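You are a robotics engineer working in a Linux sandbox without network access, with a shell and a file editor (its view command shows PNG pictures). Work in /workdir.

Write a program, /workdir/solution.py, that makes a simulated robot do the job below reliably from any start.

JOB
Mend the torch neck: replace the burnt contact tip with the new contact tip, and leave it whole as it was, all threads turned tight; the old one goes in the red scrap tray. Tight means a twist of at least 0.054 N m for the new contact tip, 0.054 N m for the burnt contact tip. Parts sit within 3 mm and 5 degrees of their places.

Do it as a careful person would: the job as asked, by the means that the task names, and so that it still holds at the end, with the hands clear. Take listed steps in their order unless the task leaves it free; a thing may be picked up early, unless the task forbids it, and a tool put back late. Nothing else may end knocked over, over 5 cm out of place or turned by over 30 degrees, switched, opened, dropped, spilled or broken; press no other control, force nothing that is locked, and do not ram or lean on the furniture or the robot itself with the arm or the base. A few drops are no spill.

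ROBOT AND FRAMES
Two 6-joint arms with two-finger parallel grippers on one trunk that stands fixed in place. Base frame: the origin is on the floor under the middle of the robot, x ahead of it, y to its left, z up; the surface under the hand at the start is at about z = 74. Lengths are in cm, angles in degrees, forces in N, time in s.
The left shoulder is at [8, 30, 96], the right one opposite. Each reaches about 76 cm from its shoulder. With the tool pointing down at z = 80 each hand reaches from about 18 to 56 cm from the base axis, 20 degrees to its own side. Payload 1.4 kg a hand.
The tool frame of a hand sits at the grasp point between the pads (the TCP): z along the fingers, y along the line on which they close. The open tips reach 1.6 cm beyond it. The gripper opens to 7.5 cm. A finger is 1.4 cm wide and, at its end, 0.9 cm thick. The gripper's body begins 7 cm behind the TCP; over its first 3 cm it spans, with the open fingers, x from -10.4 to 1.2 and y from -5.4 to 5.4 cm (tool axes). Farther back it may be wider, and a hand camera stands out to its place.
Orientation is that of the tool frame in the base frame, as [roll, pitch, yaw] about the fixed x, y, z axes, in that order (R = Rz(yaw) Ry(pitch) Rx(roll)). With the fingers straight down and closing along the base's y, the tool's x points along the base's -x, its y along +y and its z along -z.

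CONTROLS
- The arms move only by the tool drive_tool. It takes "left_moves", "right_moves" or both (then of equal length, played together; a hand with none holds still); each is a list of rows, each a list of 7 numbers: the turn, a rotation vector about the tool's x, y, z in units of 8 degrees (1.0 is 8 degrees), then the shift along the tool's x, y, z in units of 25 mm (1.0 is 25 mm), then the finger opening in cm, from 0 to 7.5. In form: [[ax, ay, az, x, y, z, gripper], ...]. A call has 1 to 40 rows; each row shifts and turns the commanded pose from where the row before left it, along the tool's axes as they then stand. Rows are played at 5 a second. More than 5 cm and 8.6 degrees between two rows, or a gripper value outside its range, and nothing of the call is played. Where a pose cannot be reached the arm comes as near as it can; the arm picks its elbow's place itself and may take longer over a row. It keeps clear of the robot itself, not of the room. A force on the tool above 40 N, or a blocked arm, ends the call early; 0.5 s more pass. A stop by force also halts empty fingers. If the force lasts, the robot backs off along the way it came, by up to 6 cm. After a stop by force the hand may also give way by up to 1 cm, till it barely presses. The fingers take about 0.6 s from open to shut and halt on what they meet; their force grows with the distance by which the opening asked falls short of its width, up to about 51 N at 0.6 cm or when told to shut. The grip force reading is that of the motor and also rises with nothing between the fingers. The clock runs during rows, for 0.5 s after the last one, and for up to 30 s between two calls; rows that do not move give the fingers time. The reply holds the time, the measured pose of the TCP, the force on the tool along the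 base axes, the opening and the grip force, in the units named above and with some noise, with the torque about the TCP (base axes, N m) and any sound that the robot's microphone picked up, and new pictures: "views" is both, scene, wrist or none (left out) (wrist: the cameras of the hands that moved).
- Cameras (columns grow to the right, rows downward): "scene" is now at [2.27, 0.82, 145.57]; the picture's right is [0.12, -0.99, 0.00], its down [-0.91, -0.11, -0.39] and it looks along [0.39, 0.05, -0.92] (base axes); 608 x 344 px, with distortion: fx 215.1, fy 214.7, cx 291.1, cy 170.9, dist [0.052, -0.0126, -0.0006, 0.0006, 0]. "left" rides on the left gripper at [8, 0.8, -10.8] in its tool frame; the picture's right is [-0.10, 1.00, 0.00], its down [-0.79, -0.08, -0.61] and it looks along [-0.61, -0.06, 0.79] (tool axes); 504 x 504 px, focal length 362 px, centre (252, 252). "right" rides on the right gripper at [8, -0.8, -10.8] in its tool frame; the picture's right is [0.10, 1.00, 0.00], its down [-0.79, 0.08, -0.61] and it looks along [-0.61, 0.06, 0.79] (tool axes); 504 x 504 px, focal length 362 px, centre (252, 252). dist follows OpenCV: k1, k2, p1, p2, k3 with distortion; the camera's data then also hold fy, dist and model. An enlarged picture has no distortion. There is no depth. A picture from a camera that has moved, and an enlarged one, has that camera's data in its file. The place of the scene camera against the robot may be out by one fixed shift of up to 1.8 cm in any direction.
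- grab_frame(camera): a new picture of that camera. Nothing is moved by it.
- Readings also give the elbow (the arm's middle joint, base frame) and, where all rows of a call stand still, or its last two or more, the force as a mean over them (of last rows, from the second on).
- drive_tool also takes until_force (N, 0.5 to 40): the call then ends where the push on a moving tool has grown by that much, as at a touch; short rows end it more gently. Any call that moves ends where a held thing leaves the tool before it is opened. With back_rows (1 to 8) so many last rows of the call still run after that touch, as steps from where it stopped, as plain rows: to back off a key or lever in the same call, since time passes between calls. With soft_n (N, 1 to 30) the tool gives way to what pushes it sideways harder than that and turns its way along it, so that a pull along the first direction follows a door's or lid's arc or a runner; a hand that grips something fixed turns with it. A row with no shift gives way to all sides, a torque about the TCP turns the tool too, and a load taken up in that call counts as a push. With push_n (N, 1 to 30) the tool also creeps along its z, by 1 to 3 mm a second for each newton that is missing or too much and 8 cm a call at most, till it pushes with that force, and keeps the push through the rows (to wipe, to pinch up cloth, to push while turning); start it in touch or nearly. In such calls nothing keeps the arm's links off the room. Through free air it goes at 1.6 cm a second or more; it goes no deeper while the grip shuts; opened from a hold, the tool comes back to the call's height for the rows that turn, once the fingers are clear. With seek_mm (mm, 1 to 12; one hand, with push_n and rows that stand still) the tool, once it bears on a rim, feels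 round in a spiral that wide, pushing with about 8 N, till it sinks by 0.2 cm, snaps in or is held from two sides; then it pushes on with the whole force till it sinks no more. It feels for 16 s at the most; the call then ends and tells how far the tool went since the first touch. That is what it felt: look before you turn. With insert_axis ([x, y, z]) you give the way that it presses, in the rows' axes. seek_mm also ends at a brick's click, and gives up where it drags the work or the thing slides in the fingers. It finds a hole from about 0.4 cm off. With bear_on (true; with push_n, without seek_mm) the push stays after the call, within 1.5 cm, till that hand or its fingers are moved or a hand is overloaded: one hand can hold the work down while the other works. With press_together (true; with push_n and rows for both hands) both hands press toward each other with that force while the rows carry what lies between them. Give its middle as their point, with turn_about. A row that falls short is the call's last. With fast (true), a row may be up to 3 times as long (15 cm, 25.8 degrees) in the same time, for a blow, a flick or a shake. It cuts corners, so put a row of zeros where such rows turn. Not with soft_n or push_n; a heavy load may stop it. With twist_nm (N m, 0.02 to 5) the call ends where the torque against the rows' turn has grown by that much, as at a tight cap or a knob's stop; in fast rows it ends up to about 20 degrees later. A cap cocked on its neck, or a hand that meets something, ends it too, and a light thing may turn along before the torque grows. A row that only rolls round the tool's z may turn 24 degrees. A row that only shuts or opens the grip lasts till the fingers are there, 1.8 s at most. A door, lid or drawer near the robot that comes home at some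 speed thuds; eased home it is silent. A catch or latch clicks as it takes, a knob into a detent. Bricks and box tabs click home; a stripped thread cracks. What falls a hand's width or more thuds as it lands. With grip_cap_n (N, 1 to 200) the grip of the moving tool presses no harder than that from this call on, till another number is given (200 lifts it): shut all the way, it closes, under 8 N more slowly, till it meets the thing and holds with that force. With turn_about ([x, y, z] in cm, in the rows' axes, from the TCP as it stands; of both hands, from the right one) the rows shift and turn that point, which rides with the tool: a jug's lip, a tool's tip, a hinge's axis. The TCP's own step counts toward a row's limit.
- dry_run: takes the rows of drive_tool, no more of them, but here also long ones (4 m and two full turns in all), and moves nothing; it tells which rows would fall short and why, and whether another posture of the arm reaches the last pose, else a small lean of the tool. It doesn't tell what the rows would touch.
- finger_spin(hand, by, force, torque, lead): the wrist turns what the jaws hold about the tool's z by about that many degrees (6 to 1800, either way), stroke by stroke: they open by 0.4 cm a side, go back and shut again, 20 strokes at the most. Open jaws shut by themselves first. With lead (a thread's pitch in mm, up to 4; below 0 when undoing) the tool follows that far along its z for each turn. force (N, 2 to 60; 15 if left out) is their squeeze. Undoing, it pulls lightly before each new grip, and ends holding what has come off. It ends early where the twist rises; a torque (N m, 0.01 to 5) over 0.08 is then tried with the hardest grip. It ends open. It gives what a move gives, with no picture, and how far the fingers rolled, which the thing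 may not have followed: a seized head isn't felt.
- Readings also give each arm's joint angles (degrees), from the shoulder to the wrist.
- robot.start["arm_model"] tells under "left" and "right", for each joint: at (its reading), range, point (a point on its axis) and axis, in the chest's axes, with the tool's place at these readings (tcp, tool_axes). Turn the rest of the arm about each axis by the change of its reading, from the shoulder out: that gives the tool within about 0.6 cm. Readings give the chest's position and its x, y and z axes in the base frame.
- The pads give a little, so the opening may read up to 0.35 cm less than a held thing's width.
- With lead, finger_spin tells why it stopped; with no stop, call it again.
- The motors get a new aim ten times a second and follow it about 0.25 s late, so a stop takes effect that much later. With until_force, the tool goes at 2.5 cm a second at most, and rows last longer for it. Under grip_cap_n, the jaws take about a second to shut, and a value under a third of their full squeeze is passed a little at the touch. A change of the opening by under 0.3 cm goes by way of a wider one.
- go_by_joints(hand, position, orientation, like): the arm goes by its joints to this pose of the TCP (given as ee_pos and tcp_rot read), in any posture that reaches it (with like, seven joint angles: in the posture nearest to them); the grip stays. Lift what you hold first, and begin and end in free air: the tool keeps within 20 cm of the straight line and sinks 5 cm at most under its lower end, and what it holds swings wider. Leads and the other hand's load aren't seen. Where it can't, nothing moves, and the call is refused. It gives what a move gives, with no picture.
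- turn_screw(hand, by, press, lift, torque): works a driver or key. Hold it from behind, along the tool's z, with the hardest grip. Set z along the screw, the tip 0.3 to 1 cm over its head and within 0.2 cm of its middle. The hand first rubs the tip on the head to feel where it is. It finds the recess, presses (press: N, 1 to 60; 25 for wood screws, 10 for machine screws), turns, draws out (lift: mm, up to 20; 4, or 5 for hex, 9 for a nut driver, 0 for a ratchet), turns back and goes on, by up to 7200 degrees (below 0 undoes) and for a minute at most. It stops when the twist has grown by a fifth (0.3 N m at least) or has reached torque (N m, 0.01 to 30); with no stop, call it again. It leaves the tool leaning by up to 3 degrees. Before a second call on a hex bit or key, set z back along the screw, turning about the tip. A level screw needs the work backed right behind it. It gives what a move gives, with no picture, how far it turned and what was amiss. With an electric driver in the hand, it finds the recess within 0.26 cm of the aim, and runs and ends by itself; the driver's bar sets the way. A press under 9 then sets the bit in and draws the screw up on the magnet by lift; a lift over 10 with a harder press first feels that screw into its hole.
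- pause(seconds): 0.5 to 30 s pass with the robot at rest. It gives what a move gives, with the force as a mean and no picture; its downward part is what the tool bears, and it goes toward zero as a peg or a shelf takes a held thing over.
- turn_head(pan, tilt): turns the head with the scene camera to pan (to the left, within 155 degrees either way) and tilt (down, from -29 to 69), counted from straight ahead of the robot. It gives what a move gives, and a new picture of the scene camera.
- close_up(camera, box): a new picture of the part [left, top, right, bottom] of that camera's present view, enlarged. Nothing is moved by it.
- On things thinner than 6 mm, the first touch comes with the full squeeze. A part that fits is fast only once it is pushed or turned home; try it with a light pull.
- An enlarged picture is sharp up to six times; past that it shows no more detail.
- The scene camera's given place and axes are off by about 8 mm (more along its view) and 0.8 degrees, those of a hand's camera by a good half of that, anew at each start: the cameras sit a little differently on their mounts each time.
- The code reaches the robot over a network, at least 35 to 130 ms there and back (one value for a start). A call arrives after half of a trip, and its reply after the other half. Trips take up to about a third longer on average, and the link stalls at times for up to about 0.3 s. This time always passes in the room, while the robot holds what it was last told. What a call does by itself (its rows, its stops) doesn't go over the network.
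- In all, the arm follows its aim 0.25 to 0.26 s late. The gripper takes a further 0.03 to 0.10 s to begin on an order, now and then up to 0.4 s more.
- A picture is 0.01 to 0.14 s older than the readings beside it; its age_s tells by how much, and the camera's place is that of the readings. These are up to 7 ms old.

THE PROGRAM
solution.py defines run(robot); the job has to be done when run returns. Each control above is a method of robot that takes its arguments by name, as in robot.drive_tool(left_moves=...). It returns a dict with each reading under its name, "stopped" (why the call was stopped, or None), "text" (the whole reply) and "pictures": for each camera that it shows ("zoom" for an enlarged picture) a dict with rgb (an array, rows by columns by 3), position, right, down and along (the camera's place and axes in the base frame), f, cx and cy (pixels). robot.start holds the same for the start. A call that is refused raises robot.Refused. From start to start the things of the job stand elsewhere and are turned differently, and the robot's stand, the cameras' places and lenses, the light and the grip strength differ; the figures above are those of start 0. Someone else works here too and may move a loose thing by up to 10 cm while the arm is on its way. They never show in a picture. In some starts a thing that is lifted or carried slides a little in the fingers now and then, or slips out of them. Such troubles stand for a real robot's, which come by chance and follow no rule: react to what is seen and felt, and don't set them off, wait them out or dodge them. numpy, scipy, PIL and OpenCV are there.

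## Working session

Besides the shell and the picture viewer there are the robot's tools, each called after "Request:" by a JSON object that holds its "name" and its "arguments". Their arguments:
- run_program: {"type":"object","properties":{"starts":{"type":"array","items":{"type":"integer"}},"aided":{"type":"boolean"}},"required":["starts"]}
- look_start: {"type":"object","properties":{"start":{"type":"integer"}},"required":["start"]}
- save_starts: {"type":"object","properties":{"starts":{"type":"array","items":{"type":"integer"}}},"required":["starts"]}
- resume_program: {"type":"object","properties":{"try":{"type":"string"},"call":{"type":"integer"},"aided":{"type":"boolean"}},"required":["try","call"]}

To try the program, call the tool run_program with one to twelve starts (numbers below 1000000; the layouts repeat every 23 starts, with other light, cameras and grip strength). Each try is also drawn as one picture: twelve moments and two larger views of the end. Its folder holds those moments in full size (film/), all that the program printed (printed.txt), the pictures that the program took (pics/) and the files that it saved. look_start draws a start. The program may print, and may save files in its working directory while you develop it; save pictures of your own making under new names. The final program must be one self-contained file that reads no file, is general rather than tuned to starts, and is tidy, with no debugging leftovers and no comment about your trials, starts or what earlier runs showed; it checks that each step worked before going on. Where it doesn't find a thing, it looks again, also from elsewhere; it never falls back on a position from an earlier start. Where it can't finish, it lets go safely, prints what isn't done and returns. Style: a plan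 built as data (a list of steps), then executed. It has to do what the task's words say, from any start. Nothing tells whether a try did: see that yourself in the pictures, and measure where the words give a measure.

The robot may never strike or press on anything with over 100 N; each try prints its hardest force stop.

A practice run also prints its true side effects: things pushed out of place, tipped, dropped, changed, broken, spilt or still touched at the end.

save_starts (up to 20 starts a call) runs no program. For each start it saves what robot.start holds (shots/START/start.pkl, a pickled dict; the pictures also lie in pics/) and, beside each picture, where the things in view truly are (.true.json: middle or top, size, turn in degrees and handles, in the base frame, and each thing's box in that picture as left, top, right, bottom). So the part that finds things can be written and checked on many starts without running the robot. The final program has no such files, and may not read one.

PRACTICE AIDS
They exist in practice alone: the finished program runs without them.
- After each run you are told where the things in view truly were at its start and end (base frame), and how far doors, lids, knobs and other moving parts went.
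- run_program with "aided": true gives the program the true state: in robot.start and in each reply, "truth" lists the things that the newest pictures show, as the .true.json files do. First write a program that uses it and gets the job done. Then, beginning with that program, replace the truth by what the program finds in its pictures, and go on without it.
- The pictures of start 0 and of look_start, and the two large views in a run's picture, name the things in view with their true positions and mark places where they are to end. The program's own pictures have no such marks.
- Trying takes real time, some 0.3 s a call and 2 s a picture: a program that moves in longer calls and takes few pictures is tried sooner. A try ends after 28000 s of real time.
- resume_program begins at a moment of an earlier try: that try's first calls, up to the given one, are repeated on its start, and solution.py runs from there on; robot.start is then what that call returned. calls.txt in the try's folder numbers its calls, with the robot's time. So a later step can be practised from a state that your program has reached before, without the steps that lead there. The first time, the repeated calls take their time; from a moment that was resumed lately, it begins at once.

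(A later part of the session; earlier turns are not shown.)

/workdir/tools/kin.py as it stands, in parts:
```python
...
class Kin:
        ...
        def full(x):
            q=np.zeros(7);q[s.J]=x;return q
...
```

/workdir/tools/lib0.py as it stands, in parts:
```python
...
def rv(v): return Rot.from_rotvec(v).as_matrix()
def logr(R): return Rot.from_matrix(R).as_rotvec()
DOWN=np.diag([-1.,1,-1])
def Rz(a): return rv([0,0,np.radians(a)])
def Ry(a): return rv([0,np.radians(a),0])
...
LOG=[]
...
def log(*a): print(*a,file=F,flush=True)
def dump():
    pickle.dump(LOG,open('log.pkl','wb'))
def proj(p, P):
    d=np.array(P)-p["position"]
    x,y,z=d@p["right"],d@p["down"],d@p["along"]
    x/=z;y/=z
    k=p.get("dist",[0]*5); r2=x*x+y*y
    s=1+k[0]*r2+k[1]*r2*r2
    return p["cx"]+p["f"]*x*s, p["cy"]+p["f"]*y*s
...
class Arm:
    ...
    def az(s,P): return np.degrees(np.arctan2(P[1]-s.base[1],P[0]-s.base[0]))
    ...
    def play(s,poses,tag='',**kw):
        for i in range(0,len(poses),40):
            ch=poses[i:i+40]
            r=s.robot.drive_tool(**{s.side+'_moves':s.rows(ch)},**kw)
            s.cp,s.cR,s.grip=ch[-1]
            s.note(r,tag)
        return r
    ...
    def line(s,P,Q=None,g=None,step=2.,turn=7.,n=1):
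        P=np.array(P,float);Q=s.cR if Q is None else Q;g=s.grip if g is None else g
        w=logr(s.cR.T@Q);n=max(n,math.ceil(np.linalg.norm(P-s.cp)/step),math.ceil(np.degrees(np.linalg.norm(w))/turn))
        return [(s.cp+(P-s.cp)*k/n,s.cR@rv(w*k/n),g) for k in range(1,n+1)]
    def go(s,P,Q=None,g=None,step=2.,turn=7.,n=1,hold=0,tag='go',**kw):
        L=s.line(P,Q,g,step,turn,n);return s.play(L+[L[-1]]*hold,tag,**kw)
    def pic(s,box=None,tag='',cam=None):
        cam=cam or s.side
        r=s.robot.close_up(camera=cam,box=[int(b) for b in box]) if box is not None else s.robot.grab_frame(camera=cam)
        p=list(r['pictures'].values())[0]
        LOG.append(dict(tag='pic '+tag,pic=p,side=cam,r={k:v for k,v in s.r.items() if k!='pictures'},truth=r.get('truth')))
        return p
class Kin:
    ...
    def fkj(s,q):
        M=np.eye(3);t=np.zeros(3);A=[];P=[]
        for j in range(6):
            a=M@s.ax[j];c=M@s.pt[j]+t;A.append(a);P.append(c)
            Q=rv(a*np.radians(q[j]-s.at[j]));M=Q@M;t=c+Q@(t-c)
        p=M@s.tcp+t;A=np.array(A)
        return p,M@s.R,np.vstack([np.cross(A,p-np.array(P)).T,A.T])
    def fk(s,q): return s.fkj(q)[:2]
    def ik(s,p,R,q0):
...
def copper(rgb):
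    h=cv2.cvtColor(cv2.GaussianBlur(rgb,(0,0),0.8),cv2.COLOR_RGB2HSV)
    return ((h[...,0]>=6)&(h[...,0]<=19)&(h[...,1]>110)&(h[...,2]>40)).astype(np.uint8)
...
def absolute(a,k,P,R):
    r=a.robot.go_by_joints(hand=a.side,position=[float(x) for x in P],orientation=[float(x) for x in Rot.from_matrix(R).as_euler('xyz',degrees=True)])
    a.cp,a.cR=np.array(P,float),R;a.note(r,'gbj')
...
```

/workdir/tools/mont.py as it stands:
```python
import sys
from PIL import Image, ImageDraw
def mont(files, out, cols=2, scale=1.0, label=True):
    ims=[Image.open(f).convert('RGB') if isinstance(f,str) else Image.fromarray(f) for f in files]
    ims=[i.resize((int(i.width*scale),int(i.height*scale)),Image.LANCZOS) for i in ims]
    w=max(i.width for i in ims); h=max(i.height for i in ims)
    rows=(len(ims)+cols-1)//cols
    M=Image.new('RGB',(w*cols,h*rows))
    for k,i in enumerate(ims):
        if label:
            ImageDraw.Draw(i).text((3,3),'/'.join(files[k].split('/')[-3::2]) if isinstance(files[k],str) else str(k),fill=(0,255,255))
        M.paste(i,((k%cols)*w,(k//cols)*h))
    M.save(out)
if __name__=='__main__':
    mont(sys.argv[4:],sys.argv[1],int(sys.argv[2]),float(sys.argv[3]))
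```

View /workdir/tmp/m.png

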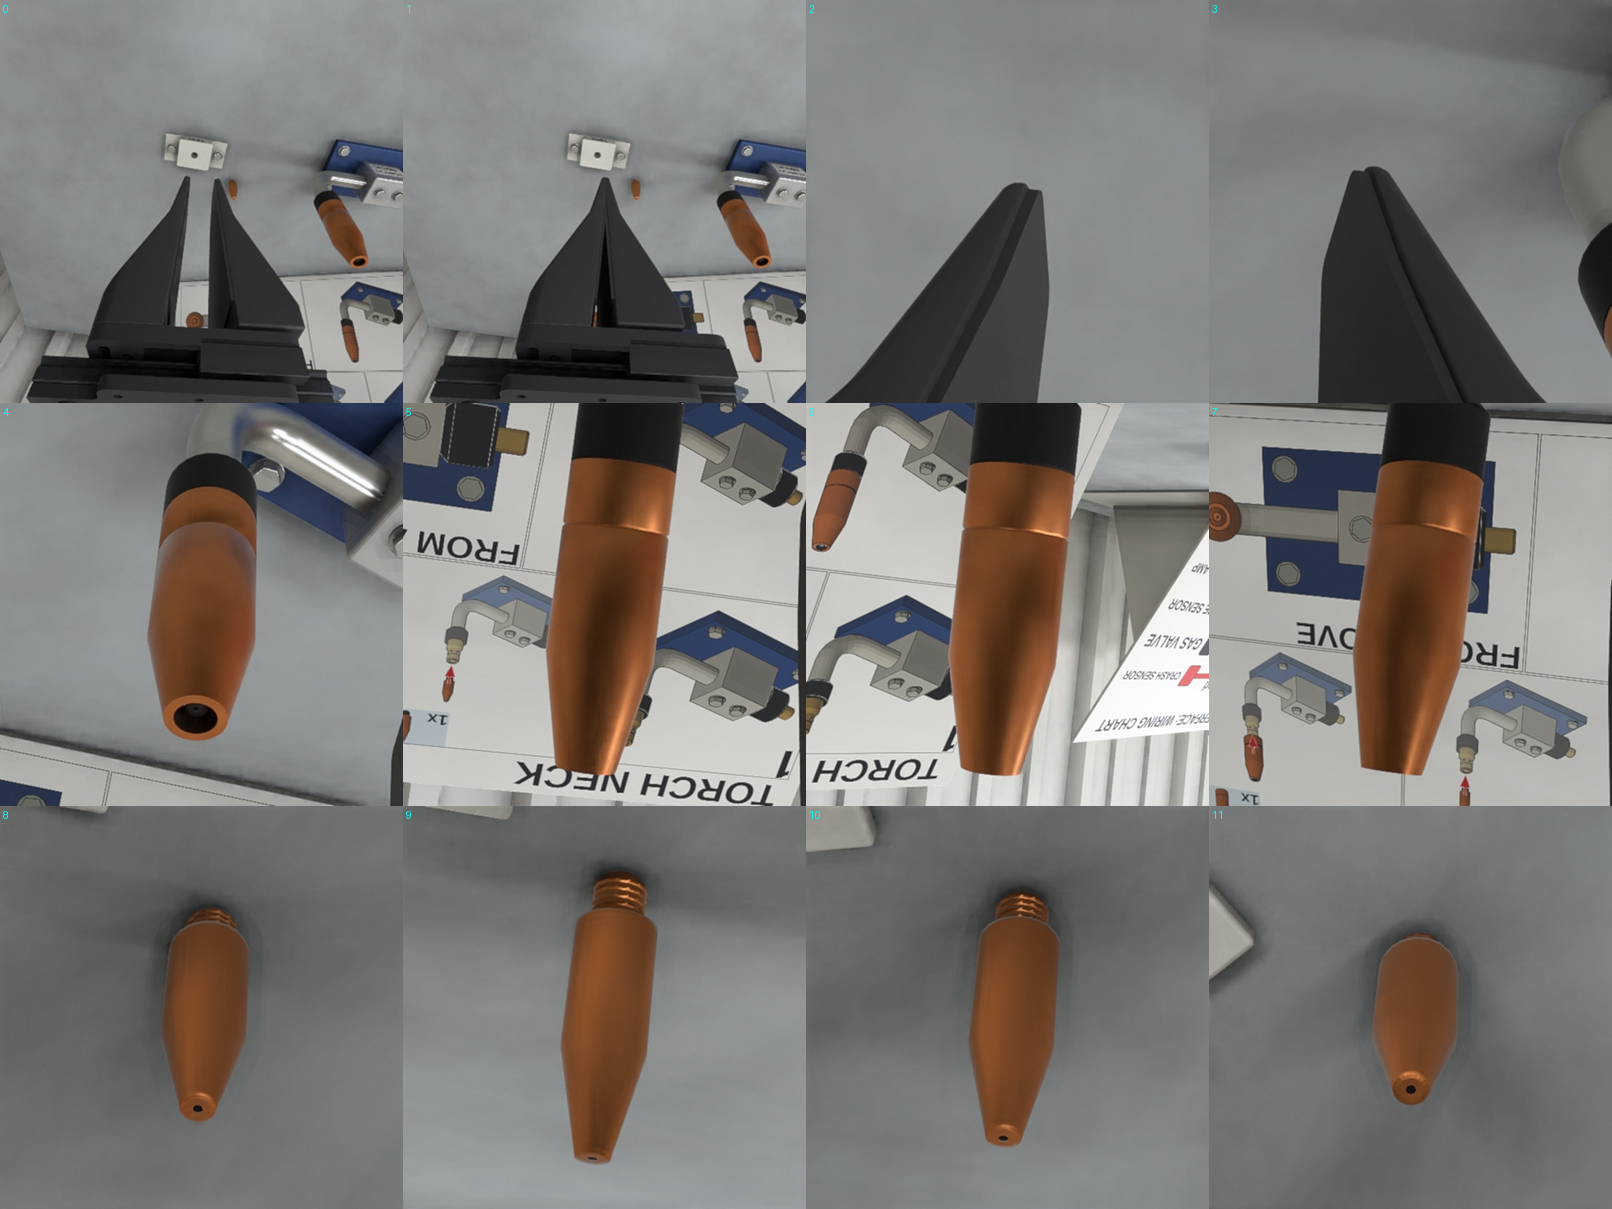

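```bash
cd /workdir; cat > tools/vis0.py <<'E'
import numpy as np, cv2
from scipy.spatial.transform import Rotation as Rot
from scipy.optimize import least_squares
from scipy.ndimage import gaussian_filter1d
def unit(v): return v/np.linalg.norm(v,axis=-1,keepdims=True)
def axes(p): return np.array([p['right'],p['down'],p['along']]).T
def pix(p,X): return X[...,:2]/X[...,2:]*p['f']+np.array([p['cx'],p['cy']])-0.5
def frame(o,a):
    c=-o; h=c@a; x=c-h*a; d=np.linalg.norm(x); x/=d
    return np.array([x,np.cross(a,x),a]),d,h
def feats(shape,d,h,ns=14,nr=40):
    P=[];T=[];K=[]
    for i,((r0,h0),(r1,h1)) in enumerate(shape['sides']):
        s=(r1-r0)/(h1-h0); c=np.clip((r0+s*(h-h0))/d,-1,1); sn=np.sqrt(1-c*c)
        n=max(3,int(ns*(h1-h0)/2)) if 'n' not in shape else shape['n'][i]; t=(np.arange(n)+.5)/n
        for sg in(1,-1):
            r=r0+(r1-r0)*t
            P.append(np.c_[r*c,sg*r*sn,h0+(h1-h0)*t]);T.append(np.tile([s*c,sg*s*sn,1],(n,1)));K+=[i]*n
    an=(np.arange(nr)+.5)*2*np.pi/nr
    for i,(r,z) in enumerate(shape['rings']):
        P.append(np.c_[r*np.cos(an),r*np.sin(an),np.full(nr,z)]);T.append(np.c_[-np.sin(an),np.cos(an),0*an]);K+=[100+i]*nr
    return np.vstack(P),np.vstack(T),np.array(K)
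def visible(shape,P,d,h):
    D=unit(np.array([d,0,h])-P); s=np.r_[np.arange(0.02,0.6,0.03),np.arange(0.6,8,0.1)]
    X=P[:,None]+D[:,None]*s[None,:,None]; pr=np.array(shape['solid'])
    R=np.interp(X[...,2],pr[:,1],pr[:,0],left=-1,right=-1)
    return ~(np.hypot(X[...,0],X[...,1])<R-0.006).any(1)
def outline(shape,p,o,a):
    F,d,h=frame(o,a);P,T,K=feats(shape,d,h);X=o+P@F;u=pix(p,X);t=unit(pix(p,X+1e-3*T@F)-u)
    return u,np.c_[-t[:,1],t[:,0]],K,P,d,h
def find_edges(img,u,n,reach,sig=1.0):
    s=np.arange(-reach-3,reach+3.01,0.5);t=np.c_[n[:,1],-n[:,0]]
    prof=0
    for k in(-1.5,0,1.5):
        m=(u[:,None]+n[:,None]*s[None,:,None]+k*t[:,None]).astype(np.float32)
        prof=prof+cv2.remap(img,m[...,0],m[...,1],cv2.INTER_LINEAR,borderMode=cv2.BORDER_REPLICATE)/3
    g=np.linalg.norm(gaussian_filter1d(prof,sig*2,axis=1,order=1),axis=2)*2
    pk=np.zeros_like(g,bool);pk[:,1:-1]=(g[:,1:-1]>=g[:,:-2])&(g[:,1:-1]>g[:,2:])
    sc=np.where(pk&(abs(s)<=reach),np.sqrt(g)*np.exp(-0.5*(s/reach)**2*1.5),0);i=np.clip(sc.argmax(1),1,len(s)-2);r=np.arange(len(u))
    a,b,c=g[r,i-1],g[r,i],g[r,i+1];off=s[i]+0.5*np.clip(0.5*(a-c)/np.minimum(a-2*b+c,-1e-6),-1,1)
    return off,np.where(sc.max(1)>0,b,0)
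def prep(rgb):
    f=rgb.astype(np.float32);R,G,B=f[...,0],f[...,1],f[...,2]
    return np.dstack([(R+G+B)/3*0.7,(R-B),(R+B-2*G)*0.5])
def step(o,a,x):
    F,_,_=frame(o,a);return o+x[:3],unit(a+F[0]*x[3]+F[1]*x[4])
def fit(shape,p,o,a,reaches=(20,14,10,7,5,3,3,2,2)):
    img=prep(p['rgb']);H,W=img.shape[:2]
    for reach in reaches:
        u,n,K,P,d,h=outline(shape,p,o,a)
        ok=visible(shape,P,d,h)&(u>4).all(1)&(u[:,0]<W-5)&(u[:,1]<H-5)
        off,g=find_edges(img,u,n,reach,max(0.8,reach/6));ok&=g>1.2
        tgt=u+n*off[:,None];w=np.minimum(1,g/5)*ok
        def res(x): return ((outline(shape,p,*step(o,a,x))[0]-tgt)*n).sum(1)*w
        r=least_squares(lambda x:np.r_[res(x),x[3:]*reach*3],np.zeros(5),loss='cauchy',f_scale=reach/5,x_scale=[.1,.1,.3,.03,.03],max_nfev=10)
        o,a=step(o,a,r.x)
    e=r.fun[:-2]
    return dict(o=o,a=a,tgt=tgt,n=n,w=w,ok=ok,K=K,e=e,rms=np.sqrt(np.mean(e[ok]**2)))
def coarse(shape,p,o,a,cop):
    F,d,h=frame(o,a);pr=np.array(shape['copper']);an=np.linspace(0,2*np.pi,32)
    m=np.zeros((1512,1512),np.uint8)
    for x,y in zip(pr,pr[1:]):
        Q=np.vstack([np.c_[r*np.cos(an),r*np.sin(an),np.full(32,z)] for r,z in(x,y)])
        u=pix(p,o+Q@F)-pix(p,o)+756;cv2.fillConvexPoly(m,cv2.convexHull(u.astype(np.int32)),1)
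    out=cv2.dilate(m,np.ones((25,25),np.uint8));x,y,w,hh=cv2.boundingRect(out)
    T=(m/m.sum()-(out-m)/(out-m).sum()*0.7)[y:y+hh,x:x+w].astype(np.float32)
    S=cv2.matchTemplate(cv2.copyMakeBorder(cop.astype(np.float32),200,200,200,200,cv2.BORDER_CONSTANT),T,cv2.TM_CCORR);_,s,_,l=cv2.minMaxLoc(S)
    u=np.array(l)-200+756-np.array([x,y])+0.5
    on=np.r_[(u-[p['cx'],p['cy']])/p['f'],1]*o[2]
    return on,a,s
def draw(p,f,shape,sc=2):
    im=cv2.resize(p['rgb'],None,fx=sc,fy=sc,interpolation=cv2.INTER_CUBIC)
    u=outline(shape,p,f['o'],f['a'])[0]
    for x,t,ok in zip(u,f['tgt'],f['ok']):
        if ok:
            cv2.circle(im,tuple(np.round((x+.5)*sc-.5).astype(int)),1,(0,255,0) if np.hypot(*(x-t))<1 else (255,0,255),-1)
    return im
E
cat > tmp/prof.py <<'E'
import sys,pickle;sys.path.insert(0,'tools')
from vis0 import *
np.set_printoptions(precision=3,suppress=True,linewidth=200)
L=pickle.load(open('runs/008_start6/log.pkl','rb'))
# un-warp side views: radius vs height
def side(e,O,name):
    p=e['pic'];Rc=axes(p);im=p['rgb']
    return cv2.resize(im,None,fx=2,fy=2,interpolation=cv2.INTER_CUBIC)
Z=[e for e in L if e['tag']=='pic nozzle'];T=[e for e in L if e['tag']=='pic tip']
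a=side(Z[3],0,0)[:,250:750];b=side(T[1],0,0)[:,300:750]
im=np.hstack([a,b]).copy()
for y in range(0,1008,50): cv2.putText(im,str(y),(0,y),0,0.4,(0,255,255));cv2.line(im,(30,y),(45,y),(0,255,255))
cv2.imwrite('tmp/m.png',im[...,::-1])
for e,O in((Z[3],[44.9,-13,87.9]),(T[1],[49.4,-21.4,76.1])):
    p=e['pic'];X=(np.array(O)-p['position'])@axes(p);print(X,p['f'],pix(p,X),np.array([0,0,1])@axes(p))
E
python3 tmp/prof.py
```

```text
[-0.11  -0.414 19.647] 1061.7 [251.44 176.41] [-0.091  0.996 -0.002]
[ 0.233  1.695 19.005] 1722.8 [263.087 138.885] [-0.051  0.867 -0.496]
```

View /workdir/tmp/m.png

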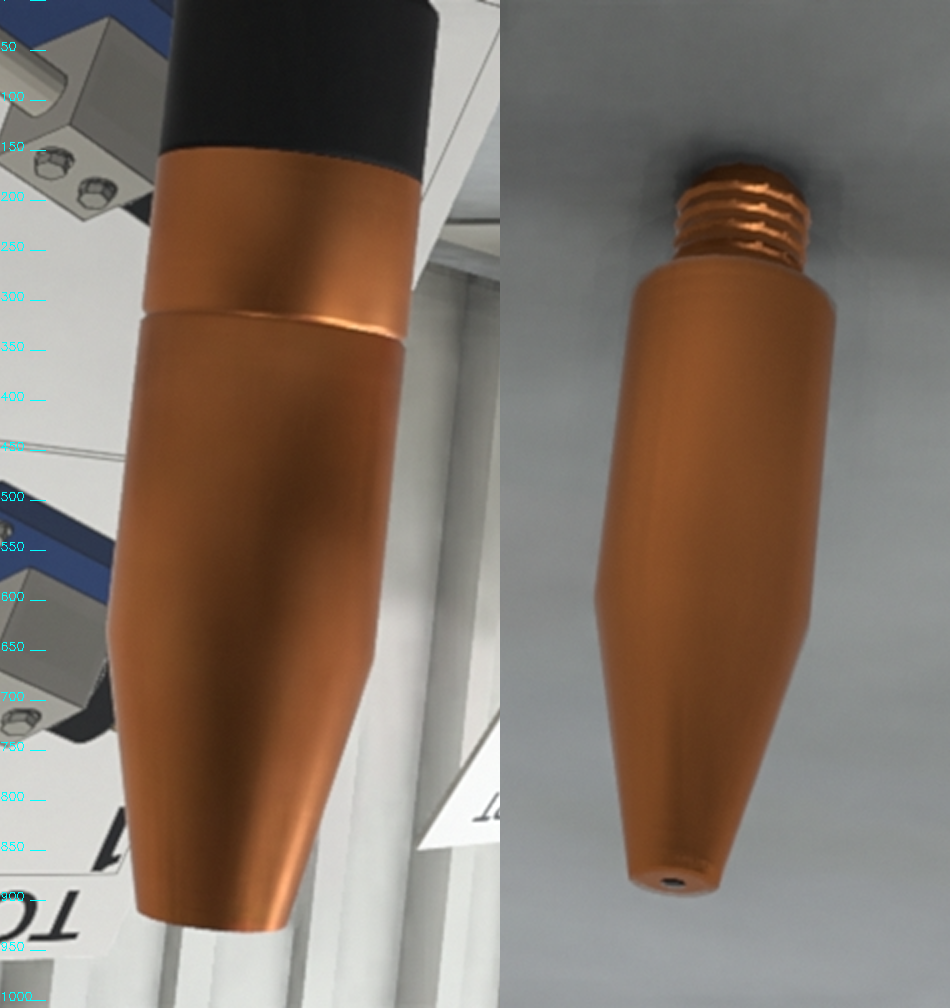

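```bash
cd /workdir; cat > tmp/prof.py <<'E'
import sys,pickle;sys.path.insert(0,'tools')
from vis0 import *
from lib0 import copper
from mont import mont
np.set_printoptions(precision=3,suppress=True,linewidth=200)
L=pickle.load(open('runs/008_start6/log.pkl','rb'))
def nozzle(x):
    R,hc,rt,ri,rc,hb,hg=x
    return dict(solid=[(rc,hb),(rc,-1e-3),(R,0),(R,hc),(rt,6.9)],copper=[(R,0),(R,hc),(rt,6.9)],sides=[((rc,hb+.1),(rc,-.1)),((R,.1),(R,hc)),((R,hc),(rt,6.9))],rings=[(rt,6.9),(ri,6.9),(R,0),(rc,hb),(R,hg)])
def tip(x):
    R,hs,hc,rt,ri,ht=x
    return dict(solid=[(.38,0),(.38,hs-1e-3),(R,hs),(R,hc),(rt,ht),(rt-.05,4.2)],copper=[(.38,0),(.38,hs-1e-3),(R,hs),(R,hc),(rt,4.2)],sides=[((R,hs+.1),(R,hc)),((R,hc),(rt,ht))],rings=[(R,hs),(ri,4.2),(rt,ht)])
ims=[]
for tag,mk,x,O,fix in(('nozzle',nozzle,[1.24,4.45,.7,.5,1.24,-1.5,1.5],[44.9,-13,84.4],[]),('tip',tip,[.6,.85,2.75,.26,.07,4.15],[49.4,-21.4,74],[0])):
    x=np.array(x);Z=[e for e in L if e['tag']=='pic '+tag];fs=[]
    for e in Z:
        p=e['pic'];o=(np.array(O)-p['position'])@axes(p);a=np.array([0,0,1.])@axes(p)
        o,a,s=coarse(mk(x),p,o,a,copper(p['rgb']));fs.append(fit(mk(x),p,o,a))
    for it in range(3):
        sh0=mk(x);sh0['n']=[max(3,int(14*(b[1]-a[1])/2)) for a,b in sh0['sides']]
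        def res(y):
            sh=mk(y[:len(x)]);sh['n']=sh0['n']
            return np.concatenate([((outline(sh,e['pic'],*step(f['o'],f['a'],y[len(x)+5*i:][:5]))[0]-f['tgt'])*f['n']).sum(1)*f['w'] for i,(e,f) in enumerate(zip(Z,fs))]+[(y[:len(x)]-x)[fix]*1e4])
        r=least_squares(res,np.r_[x,np.zeros(5*len(Z))],loss='cauchy',f_scale=.5,max_nfev=15,x_scale='jac');y=r.x;x=y[:len(x)];print(tag,x)
        fs=[fit(mk(x),e['pic'],*step(f['o'],f['a'],y[len(x)+5*i:][:5]),reaches=(6,4,3,2,2)) for i,(e,f) in enumerate(zip(Z,fs))]
    for e,f in zip(Z,fs):
        p=e['pic'];A=axes(p);aw=A@f['a'];ow=p['position']+A@(f['o']+f['a']*(3.5 if tag=='nozzle' else 2))
        print(ow-O-[0,0,3.5 if tag=='nozzle' else 2],np.degrees(aw[:2]).round(1),f['ok'].sum(),round(f['rms'],2),np.array(e['r']['right_joint angles'])[[0,1,3,4,5,6]])
        e['fit']=f
    ims+=[draw(Z[i]['pic'],fs[i],mk(x),1) for i in ((0,2,7,8,10,12) if tag=='nozzle' else (1,3))]
mont(ims,'tmp/m.png',4,0.8)
pickle.dump(L,open('tmp/fits8.pkl','wb'))
E
time python3 tmp/prof.py; rm -f log.txt
```

```text
nozzle [ 1.241  4.383  0.695  0.465  1.237 -1.566  1.513]
nozzle [ 1.24   4.383  0.694  0.465  1.236 -1.572  1.515]
nozzle [ 1.24   4.383  0.694  0.465  1.236 -1.572  1.515]
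[0.828 1.122 0.605] [-1.6 -3.5] 249 0.24 [23.5 22.3 80.9 62.8 90.5  0.9]
[0.975 0.95  1.04 ] [12.1  3. ] 168 1.1 [ 23.4   7.8 110.1  34.   90.5   0.3]
[-0.033  0.388  1.848] [-1.8 -3.9] 168 0.43 [ 23.6  -1.2 145.1 -14.1  90.7   0.2]
[-0.064  0.131  1.785] [-1.4 -3. ] 172 0.5 [  9.8   1.7 140.1  -7.7  61.8 -25.4]
[0.141 0.556 1.258] [-1.4 -4.5] 176 0.63 [ 35.3   2.2 132.2   6.5 113.6  27.1]
[0.666 0.844 1.129] [-1.2 -3.7] 250 0.35 [ 23.6   4.1 109.2  35.3  90.9   1. ]
[ 0.758 -0.034  2.894] [-3.5  1.7] 105 0.83 [17.9 32.5 66.4 80.  90.4 93.1]
[0.844 0.435 0.366] [-2.4 -3. ] 250 0.36 [20.1 36.3 57.5 85.1 90.4 77.7]
[0.957 0.736 0.231] [-2.  -3.3] 250 0.28 [22.  37.3 59.1 82.3 90.4 39.8]
[0.753 0.856 0.338] [-1.8 -3. ] 248 0.28 [23.4 35.2 67.4 78.9 90.5  1.2]
[0.33  1.129 0.199] [-1.4 -2.7] 246 0.46 [ 24.7  37.1  61.2  80.6  90.5 -37.5]
[-0.071  1.229  0.152] [-1.2 -2.8] 249 0.32 [ 28.9  39.5  54.9  84.6  90.5 -63.4]
[-0.229  0.977  0.272] [-1.7 -2.4] 248 0.33 [  29.1   33.7   67.1   81.    90.5 -102.9]
[-0.006  0.911  0.224] [-1.3 -2.5] 248 0.34 [ 27.2  34.7  60.7  83.6  90.5 -87.6]
[0.351 0.937 0.182] [-1.5 -2.9] 250 0.38 [ 26.4  38.5  58.7  83.2  90.5 -48.5]
[0.874 0.781 0.916] [-1.6 -3.6] 249 0.34 [24.  13.  97.7 51.2 90.6 -1. ]
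tip [0.6   0.845 2.693 0.245 0.053 4.142]
tip [0.6   0.875 2.665 0.229 0.036 4.136]
tip [0.6   0.907 2.678 0.23  0.023 4.147]
[1.338 0.485 0.105] [ 1.3 -2.5] 121 0.68 [11.4 36.9 88.8 43.4 91.   9.6]
[1.077 0.099 0.964] [ 8.2 -2.3] 104 0.53 [ 12.8  30.5 117.7   9.8  95.   10.1]
[1.136 0.139 0.427] [ 7.4 -5.8] 107 0.7 [ 13.8  32.8 103.5  24.9  99.8  30.5]
[ 1.133 -0.296  0.105] [-1.4 -4. ] 111 0.63 [ 6.7 47.3 70.5 60.7 91.2 54.5]
[1.371 0.402 0.185] [ 1.2 -2.5] 120 0.65 [11.3 38.4 86.5 47.3 91.2 11.4]
real	1m26.081s
user	1m33.229s
sys	0m0.730s
```

View /workdir/tmp/m.png

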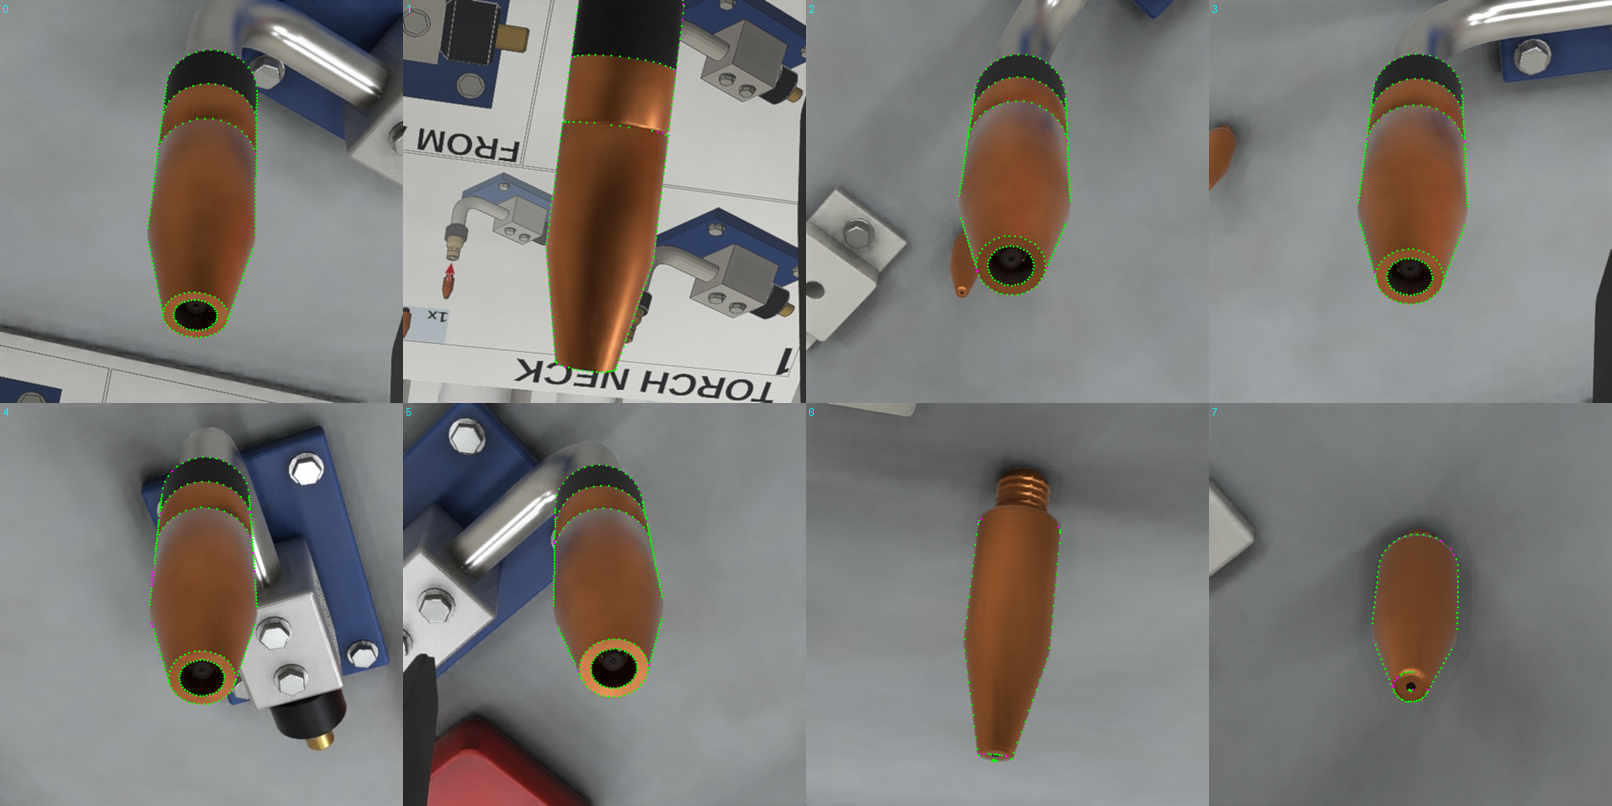

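```bash
cd /workdir; cat > tmp/cal.py <<'E'
import sys,pickle;sys.path.insert(0,'tools')
from vis0 import *
from lib0 import *
np.set_printoptions(precision=3,suppress=True,linewidth=200)
L=pickle.load(open('tmp/fits8.pkl','rb'));S=pickle.load(open('shots/6/start.pkl','rb'))
k=Kin(S['arm_model']['right'])
Z=[e for e in L if e['tag']=='pic nozzle' and e['fit']['rms']<0.7]
for e in Z:
    r=e['r'];e['q']=np.array(r['right_joint angles'])[k.J];e['p']=np.array(r['right_ee_pos']);e['R']=Rot.from_euler('xyz',r['right_tcp_rot'],degrees=True).as_matrix()
    p,R=k.fk(e['q']);pc=e['pic']
    e['c']=e['R'].T@(pc['position']-e['p']);e['A']=e['R'].T@axes(pc)
    e['q2']=k.ik(e['p'],e['R'],e['q'])[0]
for e in Z[::3]:
    p,R=k.fk(e['q']);print(p-e['p'],np.degrees(logr(R@e['R'].T)),e['c'],np.degrees(logr(e['A'])),e['q2']-e['q'])
c0=np.mean([e['c'] for e in Z],0);A0=Rot.from_matrix([e['A'] for e in Z]).mean().as_matrix()
def grav(q):
    # torque proxy: horizontal lever of the hand about each joint
    p,R,J=k.fkj(q);m=p+R@[-4,0,-11]
    Jm=J[:3]+np.cross(J[3:].T,m-p).T
    return -Jm[2]/30
def model(x,e,mode):
    q=e['q2']+x[:6]
    if mode>0:q=q+x[15:21]*grav(e['q2'])
    if mode>1:q=q+x[21:27]*(e['q2']-np.mean([z['q2'] for z in Z],0))/50
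    p,R=k.fk(q);A=R@rv(np.radians(x[9:12]))@A0;c=p+R@(c0+x[6:9]);f=e['fit']
    return c+A@(f['o']+3.5*f['a'])-np.array([44.9,-13,87.9])-x[12:15],np.degrees(A@f['a'])[:2]
for mode in range(3):
    def res(x): return np.concatenate([np.r_[a/0.05,b/0.2] for a,b in(model(x,e,mode) for e in Z)]+[x/np.r_[[2]*6,[.4]*3,[.5]*3,[.03]*3,[2]*6,[1]*6]])
    r=least_squares(res,np.zeros(27));print(mode,r.cost,'\n',r.x[:6],r.x[6:12],r.x[12:15],'\n',r.x[15:21],r.x[21:])
    E=np.array([np.r_[model(r.x,e,mode)] for e in Z]);print(E.std(0))
    if mode==1:print(E)
E
python3 tmp/cal.py; rm log.txt
```

```text
[ 0.004  0.011 -0.003] [-0.066 -0.028 -0.044] [  7.911  -0.84  -10.75 ] [-30.591 -27.918  81.105] [-0.044 -0.018  0.019 -0.001 -0.091 -0.068]
[ 0.004  0.032 -0.004] [-0.029 -0.061 -0.063] [  7.953  -0.77  -10.735] [-30.384 -28.152  81.201] [-0.091 -0.056  0.024  0.029 -0.142 -0.09 ]
[-0.008 -0.016  0.019] [ 0.005 -0.055 -0.009] [  7.915  -0.891 -10.766] [-30.642 -27.709  80.854] [ 0.009  0.1   -0.112  0.065 -0.016  0.001]
[ 0.01   0.003 -0.026] [ 0.001 -0.011 -0.003] [  8.014  -0.886 -10.785] [-30.523 -27.694  80.991] [ 0.001 -0.005 -0.05   0.065 -0.005 -0.002]
[-0.031 -0.008  0.02 ] [-0.047 -0.014  0.003] [  8.028  -0.8   -10.777] [-30.454 -27.823  81.34 ] [-0.027  0.078 -0.092  0.004 -0.048 -0.024]
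0 288.32688704745203 
 [ 0.424  1.433 -1.405  2.651  1.856 -1.796] [ 0.515  0.02  -0.024  0.368  0.006 -0.131] [-0.301 -0.132  0.031] 
 [0. 0. 0. 0. 0. 0.] [0. 0. 0. 0. 0. 0.]
[0.134 0.142 0.188 0.139 0.12 ]
1 123.79385761072407 
 [ 0.397  3.923 -4.528  3.06   1.869 -1.921] [ 0.49   0.017  0.091  0.264 -0.138 -0.137] [-0.083 -0.036 -0.019] 
 [ 0.    -1.485  2.367  0.137 -6.564 -0.023] [0. 0. 0. 0. 0. 0.]
[0.099 0.121 0.063 0.29  0.22 ]
[[ 0.003  0.077 -0.102  0.035 -0.114]
 [-0.055  0.028  0.055  0.114  0.143]
 [ 0.08  -0.215  0.05   0.378 -0.246]
 [-0.081  0.076  0.028  0.277  0.441]
 [ 0.194 -0.136 -0.033  0.286  0.158]
 [-0.106 -0.    -0.047 -0.462 -0.162]
 [ 0.018  0.109 -0.116 -0.381 -0.382]
 [-0.028  0.088  0.04  -0.333 -0.186]
 [-0.151  0.076 -0.094 -0.198 -0.028]
 [-0.18   0.055  0.028 -0.2   -0.184]
 [-0.076  0.184  0.103 -0.37   0.096]
 [-0.015 -0.161  0.001 -0.142  0.093]
 [ 0.072 -0.137  0.01  -0.377 -0.325]
 [ 0.095 -0.144  0.026  0.31   0.14 ]]
2 87.17881596119 
 [ 0.377  3.961 -5.499  3.404  1.863 -1.908] [ 0.49   0.045  0.105  0.37  -0.128 -0.146] [-0.027 -0.012  0.002] 
 [-0.    -1.207  2.693  0.739  0.452 -0.013] [-1.126  0.605  0.714  0.691  0.523  0.638]
[0.09  0.11  0.057 0.19  0.121]
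```

```bash
cd /workdir; python3 - <<'E'
import re
s=open('tmp/cal.py').read()
a=s.index("for e in Z:\n    r=");b=s.index("def grav")
s=s[:a]+'''p0,R0=k.fk(k.at);pc=S['pictures']['right'];c0=R0.T@(pc['position']-p0);A0=Rot.from_matrix(R0.T@axes(pc)).as_matrix();print(c0,np.degrees(logr(A0)))
for e in Z:
    r=e['r'];e['q']=np.array(r['right_joint angles'])[k.J];pc=e['pic']
    R=Rot.from_matrix(axes(pc)).as_matrix()@A0.T;p=pc['position']-R@c0
    e['q2']=k.ik(p,R,e['q'])[0]
    print(e['q2']-e['q'])
'''+s[b:]
open('tmp/cal.py','w').write(s)
E
python3 tmp/cal.py; rm log.txt
```

```text
[  7.927  -0.827 -10.782] [-30.58  -27.815  81.183]
[-0.039 -0.019  0.055 -0.119 -0.017 -0.104]
[ 0.031  0.075  0.042 -0.335  0.076 -0.029]
[-0.043  0.041  0.068 -0.172 -0.138 -0.359]
[ 0.007  0.075 -0.014  0.023  0.237  0.155]
[-0.047  0.018  0.157  0.243 -0.142 -0.266]
[-0.019  0.158 -0.229  0.031 -0.015 -0.177]
[ 0.013  0.128 -0.124  0.047 -0.01  -0.337]
[ 0.003 -0.049  0.081 -0.103 -0.013 -0.28 ]
[-0.068 -0.085  0.163  0.028  0.078 -0.358]
[-0.099 -0.094  0.139 -0.024  0.091 -0.313]
[-0.163  0.019  0.13  -0.252  0.124 -0.437]
[-0.101 -0.083  0.068 -0.062  0.118  0.142]
[-0.119 -0.095  0.251 -0.137  0.046  0.043]
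[-0.018  0.003  0.149 -0.431  0.005  0.184]
0 258.159516733578 
 [ 0.501  1.526 -1.514  2.771  1.818 -1.777] [ 0.524 -0.014 -0.03   0.436 -0.062 -0.118] [-0.282 -0.123  0.036] 
 [0. 0. 0. 0. 0. 0.] [0. 0. 0. 0. 0. 0.]
[0.119 0.132 0.184 0.165 0.107]
1 112.59264161906675 
 [ 0.474  4.211 -3.566  3.035  1.828 -1.922] [ 0.489 -0.022  0.075  0.329 -0.159 -0.124] [-0.079 -0.035 -0.018] 
 [-0.    -1.731  1.383  0.29  -4.753 -0.025] [0. 0. 0. 0. 0. 0.]
[0.103 0.114 0.054 0.279 0.208]
[[ 0.079  0.104 -0.058 -0.083 -0.116]
 [-0.034  0.027  0.082  0.046  0.138]
 [ 0.045 -0.191  0.009  0.352 -0.221]
 [-0.093  0.063  0.048  0.221  0.459]
 [ 0.068 -0.132 -0.074  0.543  0.188]
 [-0.136  0.016 -0.037 -0.362 -0.2  ]
 [-0.009  0.082 -0.108 -0.324 -0.344]
 [ 0.004  0.094  0.025 -0.335 -0.199]
 [-0.15   0.019 -0.057 -0.156  0.017]
 [-0.175  0.056  0.034 -0.164 -0.151]
 [-0.049  0.181  0.057 -0.394  0.047]
 [-0.038 -0.167 -0.006 -0.095  0.091]
 [ 0.037 -0.168  0.001 -0.344 -0.265]
 [ 0.231 -0.079  0.033  0.072 -0.035]]
2 82.9359188882608 
 [ 0.458  3.126 -4.925  3.714  1.821 -1.935] [ 0.496  0.01   0.202  0.434 -0.152 -0.135] [-0.03  -0.013 -0.   ] 
 [-0.    -0.616  1.98  -0.289  0.757 -0.015] [-0.694  0.535  0.865  0.459  0.422  0.694]
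[0.094 0.108 0.05  0.189 0.095]
```

```bash
cd /workdir; cat > tmp/k.py <<'E'
import sys,pickle;sys.path.insert(0,'tools')
from lib0 import *
S=pickle.load(open('shots/6/start.pkl','rb'));k=Kin(S['arm_model']['right'])
L=pickle.load(open('runs/008_start6/log.pkl','rb'))
E=[e for e in L if 'qc' in e]
for e in E[::2]: print(np.array(e['r']['right_joint angles'])[k.J]-e['qc'],e['r']['right_force'],e['r']['right_moment'])
L=pickle.load(open('runs/007_start6/log.pkl','rb'))
for side in('right','left'):
    k=Kin(S['arm_model'][side]);E=[e for e in L if 'qc' in e and e['side']==side]
    D=[];W=[];T=[]
    for e in E:
        q=np.array(e['r'][side+'_joint angles'])[k.J];J=k.fkj(q)[2].copy();J[:3]/=100
        w=np.r_[e['r'][side+'_force'],e['r'][side+'_moment']];D.append(np.r_[np.radians(q-e['qc']),1]);W.append(w);T.append(J.T@w)
    D=np.array(D);W=np.array(W);T=np.array(T)
    x=np.linalg.lstsq(D,T,rcond=None)[0];print(x.T,(D@x-T).std(0))
    x=np.linalg.lstsq(D,W,rcond=None)[0];print(x.T,(D@x-W).std(0))
    break
E
python3 tmp/k.py; rm log.txt
```

```text
[-0.1  -0.57  0.08  1.5   0.5   0.91] [-3.2, -2.1, -1.3] [-0.01, 0.04, -0.04]
[ 0.01  1.39 -0.92  1.34  0.71  0.21] [2.1, 0.1, 0.3] [-0.01, 0.01, -0.04]
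[-0.28 -0.86  1.26 -0.87 -1.57 -0.93] [-2.0, -2.2, -0.1] [0.03, -0.03, 0.04]
[ 0.23 -1.51  1.54 -1.12  0.4  -0.96] [-4.4, -0.3, -1.2] [0.02, -0.04, 0.03]
[-0.41 -1.15 -0.85  0.7   0.4   0.99] [0.2, 0.6, 1.0] [-0.02, 0.01, -0.02]
[-0.09 -1.38  1.3  -1.02  0.5   1.31] [-3.0, -3.0, -0.8] [0.01, -0.02, -0.03]
[-0.29  1.71 -0.94  1.04  0.5   1.32] [3.6, 1.0, 0.9] [-0.04, 0.02, -0.04]
[ 0.4  -1.51  1.35  0.57  0.5  -0.9 ] [-3.7, -1.5, -1.8] [-0.01, 0.03, 0.0]
[ 0.24 -1.37  1.93 -1.56  0.4  -0.46] [-2.7, -0.4, -1.1] [-0.03, -0.05, 0.01]
[-0.42  1.01 -0.26  6.71 -0.98 -0.34] [-1.7, -0.6, 3.5] [-0.15, 0.09, -0.12]
[ 0.19 -2.32  2.43 -1.61  1.2  -0.8 ] [-4.3, 0.7, -0.1] [-0.01, -0.05, 0.01]
[[ 18.6    3.06  -5.26   0.26  -0.86   5.59  -0.03]
 [  0.99   1.8   22.7    2.43  -0.5   -3.72   0.06]
 [ 15.7   -9.42  32.67   0.59  -2.45  -5.92   0.12]
 [ 16.65 -11.71  19.93   0.19  -2.27  -3.5    0.08]
 [ -9.48  -0.76  -1.42   0.     2.5   -2.43  -0.01]
 [  3.99  -1.82   2.84  -0.33  -0.21   1.21   0.02]] [0.2  0.23 0.33 0.25 0.08 0.05]
[[-88.11  38.41 -67.91   6.36  10.24   6.44  -0.33]
 [ 13.18  27.9  -49.51   4.01   2.37  23.3   -0.22]
 [ -3.05  -5.43 -58.01  -1.02   1.56  11.23  -0.18]
 [  0.2    0.1   -0.4   -1.03  -1.46  -0.27   0.01]
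 [  0.53  -0.1    0.76   1.61  -0.98   0.52  -0.01]
 [ -0.24  -0.01   0.38   0.03  -0.3   -1.56  -0.01]] [0.96 0.7  0.61 0.02 0.02 0.02]
```

```bash
cd /workdir; cat > tmp/e4.py <<'E'
def run(robot):
    side='right'
    a=Arm(robot,side); k=Kin(robot.start['arm_model'][side])
    P=np.array([42,-20,90.]);R=Rz(a.az(P))@Ry(-15)@DOWN
    absolute(a,k,P,R)
    q0,e=k.ik(P,R,a.q[k.J])
    def jg(qs,tag):
        a.play([(*k.fk(q),7.5) for q in qs],tag);LOG[-1]['qc']=qs[-1].copy()
    b=np.array([.4,1.7,.9,1.1,1.1,1.])*[1,1,-1,1,1,1];s=np.sign(b)
    jg([q0]*3,'zero');jg([q0+b,q0+b+s,q0+b+s],'pre')
    for i in range(1,31): jg([q0+b+s*(1+0.1*i)],'up')
    for i in range(4): jg([q0+b+s*4]*5,'wait')
    jg([q0+s*3,q0-b+s*3,q0-b+s*3],'pre')
    for i in range(1,31): jg([q0-b+s*(3-0.1*i)],'down')
    for i in range(8):
        t=q0+np.random.RandomState(i).randn(6)*0.5
        A=np.linspace(1.35,0.3,9)
        jg([t]+[t+b*x*sg for x in A for sg in (1,0,-1,0)]+[t]*2,'dither')
    for i in range(3): a.pic(tag='still');a.go(a.cp,tag='still')
    dump()
E
cat tools/lib0.py tmp/e4.py > solution.py
```

```text
(no output)
```

Request:
{"name": "run_program", "arguments": {"starts": [6]}}

```text
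start 6: the program ran to its end; ended at 127 s after 82 calls; force stops 0; side effects: none; picture: runs/009_start6/film.png
truly, at the start (base frame, cm): new contact tip middle [49.4, -21.4, 76.1], turned 2.0 degrees; gas nozzle middle [44.9, -13.0, 87.9], turned -90.0 degrees; red scrap tray top [34.4, 6.0, 74.4], turned 90.0 degrees; yellow plug middle [37.0, 40.5, 74.7], turned 0.0 degrees; blue plug middle [44.8, 40.1, 74.7], turned 0.0 degrees; red plug middle [40.9, 42.7, 74.7], turned 0.0 degrees; black plug middle [33.1, 42.1, 74.7], turned 0.0 degrees; green plug middle [29.2, 39.7, 74.7], turned 0.0 degrees; red scrap tray middle [34.4, 6.0, 75.4], turned -90.0 degrees; leaflet middle [74.3, -3.8, 87.3], turned -74.0 degrees
truly, at the end (base frame, cm): new contact tip middle [49.4, -21.4, 76.1], turned 2.0 degrees; gas nozzle middle [44.9, -13.0, 87.9], turned -90.0 degrees; red scrap tray top [34.4, 6.0, 74.4], turned 90.0 degrees; yellow plug middle [37.0, 40.5, 74.7], turned 0.0 degrees; blue plug middle [44.8, 40.1, 74.7], turned 0.0 degrees; red plug middle [40.9, 42.7, 74.7], turned 0.0 degrees; black plug middle [33.1, 42.1, 74.7], turned 0.0 degrees; green plug middle [29.2, 39.7, 74.7], turned 0.0 degrees; red scrap tray middle [34.4, 6.0, 75.4], turned -90.0 degrees; leaflet middle [74.3, -3.8, 87.3], turned -74.0 degrees
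```

```bash
cd /workdir; cat > tmp/k.py <<'E'
import sys,pickle;sys.path.insert(0,'tools')
from lib0 import *
np.set_printoptions(precision=1,suppress=True,linewidth=200)
S=pickle.load(open('shots/6/start.pkl','rb'));k=Kin(S['arm_model']['right'])
L=pickle.load(open('runs/009_start6/log.pkl','rb'))
Q=lambda e:np.array(e['r']['right_joint angles'])[k.J]
for tag in('up','wait','down'):
    E=[e for e in L if e['tag']==tag];A=np.array([Q(e) for e in E]);print(tag,'first err',A[0]-E[0]['qc'])
    for j in range(6):print(' '.join(f'{abs(x)*10:.0f}' for x in A[:,j]-A[0,j]))
np.set_printoptions(precision=2)
for e in L:
    if e['tag']=='dither':print(Q(e)-e['qc'],np.array(e['r']['right_ee_pos'])-e['cp'])
for e in L[-6:]:
    if 'pic' in e:
        p=e['pic'];r=e['r'];R=Rot.from_euler('xyz',r['right_tcp_rot'],degrees=True).as_matrix();print(p['position'],p['along']*100,R.T@(p['position']-r['right_ee_pos']),r['right_ee_pos'])
for s in range(6):
  S=pickle.load(open(f'shots/{s}/start.pkl','rb'))
  for side in('left','right'):
    k=Kin(S['arm_model'][side]);p=S['pictures'][side];print(s,side,k.R.T@(p['position']-k.tcp),np.degrees(logr(k.R.T@np.array([p['right'],p['down'],p['along']]).T)),p['f'],k.tcp-S[side+'_ee_pos'],end=' | ')
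  print()
E
python3 tmp/k.py; rm log.txt
```

```text
up first err [-0.3 -1.5  1.1 -0.9 -0.9 -0.6]
0 0 1 3 3 3 3 3 5 6 6 7 7 7 8 9 10 11 11 11 13 14 14 15 15 15 15 17 18 19
0 0 1 3 4 4 6 6 7 8 9 9 10 10 10 10 12 12 13 13 16 16 16 18 18 18 18 21 21 21
0 1 1 3 5 5 7 8 10 12 13 14 15 15 15 15 19 20 20 20 26 26 27 30 30 30 31 35 35 35
0 0 0 3 5 6 8 9 12 15 16 17 18 18 18 18 22 23 24 24 30 31 32 36 36 36 36 42 42 42
0 1 1 5 5 5 5 5 10 11 12 14 14 14 15 18 19 21 21 22 26 28 29 30 31 31 31 34 38 39
0 0 1 3 5 5 5 5 8 9 10 10 10 10 11 12 13 13 14 14 16 17 17 18 19 19 19 21 23 24
wait first err [-1.3 -2.3  0.5  0.4  0.1 -1.1]
0 0 0 0
0 0 0 0
0 1 1 1
0 1 1 1
0 0 1 1
0 0 1 1
down first err [-0.1  1.1 -1.   1.2  0.9  0.5]
0 0 1 1 2 2 2 2 5 5 6 6 9 10 10 10 12 13 13 15 15 17 17 19 20 20 21 21 21 23
0 0 0 0 0 4 4 4 5 7 7 7 8 9 9 9 14 16 16 17 17 18 18 18 23 23 24 24 24 27
0 1 2 2 2 8 9 9 10 14 14 15 15 15 15 15 23 25 26 26 26 26 26 27 32 32 33 33 33 33
0 0 2 3 3 10 10 10 11 13 13 13 14 15 15 15 20 23 23 25 25 25 25 25 31 33 33 33 33 33
0 0 3 4 6 6 6 6 11 11 11 11 15 16 16 16 17 17 17 21 22 22 22 23 25 26 26 26 26 30
0 0 3 4 6 6 6 8 9 10 11 12 14 15 15 15 16 16 17 18 19 20 20 22 24 25 25 26 26 27
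[ 0.    0.04  0.67 -0.32 -0.03 -0.  ] [-0.23 -0.07 -0.28]
[-0.13 -0.25  1.02 -0.26  0.17 -0.04] [-0.34 -0.24 -0.3 ]
[-0.01 -0.13  0.63 -0.02  0.1  -0.07] [-0.3  -0.13 -0.2 ]
[-0.01 -0.28  0.41  0.03 -0.06  0.08] [-0.2  -0.04 -0.02]
[ 0.16 -0.21  0.56 -0.04  0.01 -0.  ] [-0.27  0.03 -0.12]
[ 0.06 -0.19  0.34  0.23 -0.05  0.02] [-0.27 -0.06 -0.04]
[ 0.14 -0.42  0.55  0.15  0.14 -0.05] [-0.29 -0.06 -0.02]
[-0.06 -0.32  0.44  0.2  -0.01 -0.09] [-0.25 -0.16  0.01]
[ 31.78 -23.36  98.52] [ 74.13  28.3  -60.87] [  7.93  -0.86 -10.75] [41.5, -19.54, 90.14]
[ 31.79 -23.35  98.52] [ 74.13  28.3  -60.86] [  7.93  -0.87 -10.75] [41.5, -19.53, 90.14]
[ 31.79 -23.35  98.52] [ 74.13  28.3  -60.86] [  7.93  -0.86 -10.75] [41.51, -19.53, 90.14]
0 left [  7.94   0.75 -10.73] [-28.38 -31.33  91.77] 362.3 [ 0.   -0.03  0.01] | 0 right [  8.    -0.86 -10.75] [-30.49 -27.71  81.1 ] 362.3 [0.01 0.01 0.  ] | 
1 left [  8.02   0.75 -10.72] [-28.46 -31.35  91.78] 362.3 [0.01 0.01 0.01] | 1 right [  8.05  -0.72 -10.77] [-30.58 -27.71  81.12] 362.3 [-0.01  0.    0.01] | 
2 left [  8.01   0.84 -10.72] [-28.5  -31.33  91.75] 362.3 [ 0.   -0.01  0.01] | 2 right [  7.93  -0.69 -10.77] [-30.61 -27.67  81.07] 362.3 [-0.02 -0.01 -0.01] | 
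3 left [  7.98   0.83 -10.72] [-28.44 -31.24  91.81] 362.3 [0. 0. 0.] | 3 right [  7.9   -0.77 -10.77] [-30.59 -27.6   81.12] 362.3 [0.   0.   0.01] | 
4 left [  7.94   0.75 -10.71] [-28.47 -31.32  91.67] 362.3 [0. 0. 0.] | 4 right [  7.99  -0.87 -10.76] [-30.6  -27.7   80.99] 362.3 [0.   0.   0.01] | 
5 left [  8.     0.84 -10.71] [-28.41 -31.43  91.76] 362.3 [ 0.02 -0.01  0.01] | 5 right [  7.94  -0.72 -10.79] [-30.51 -27.76  81.07] 362.3 [0. 0. 0.] | 
```

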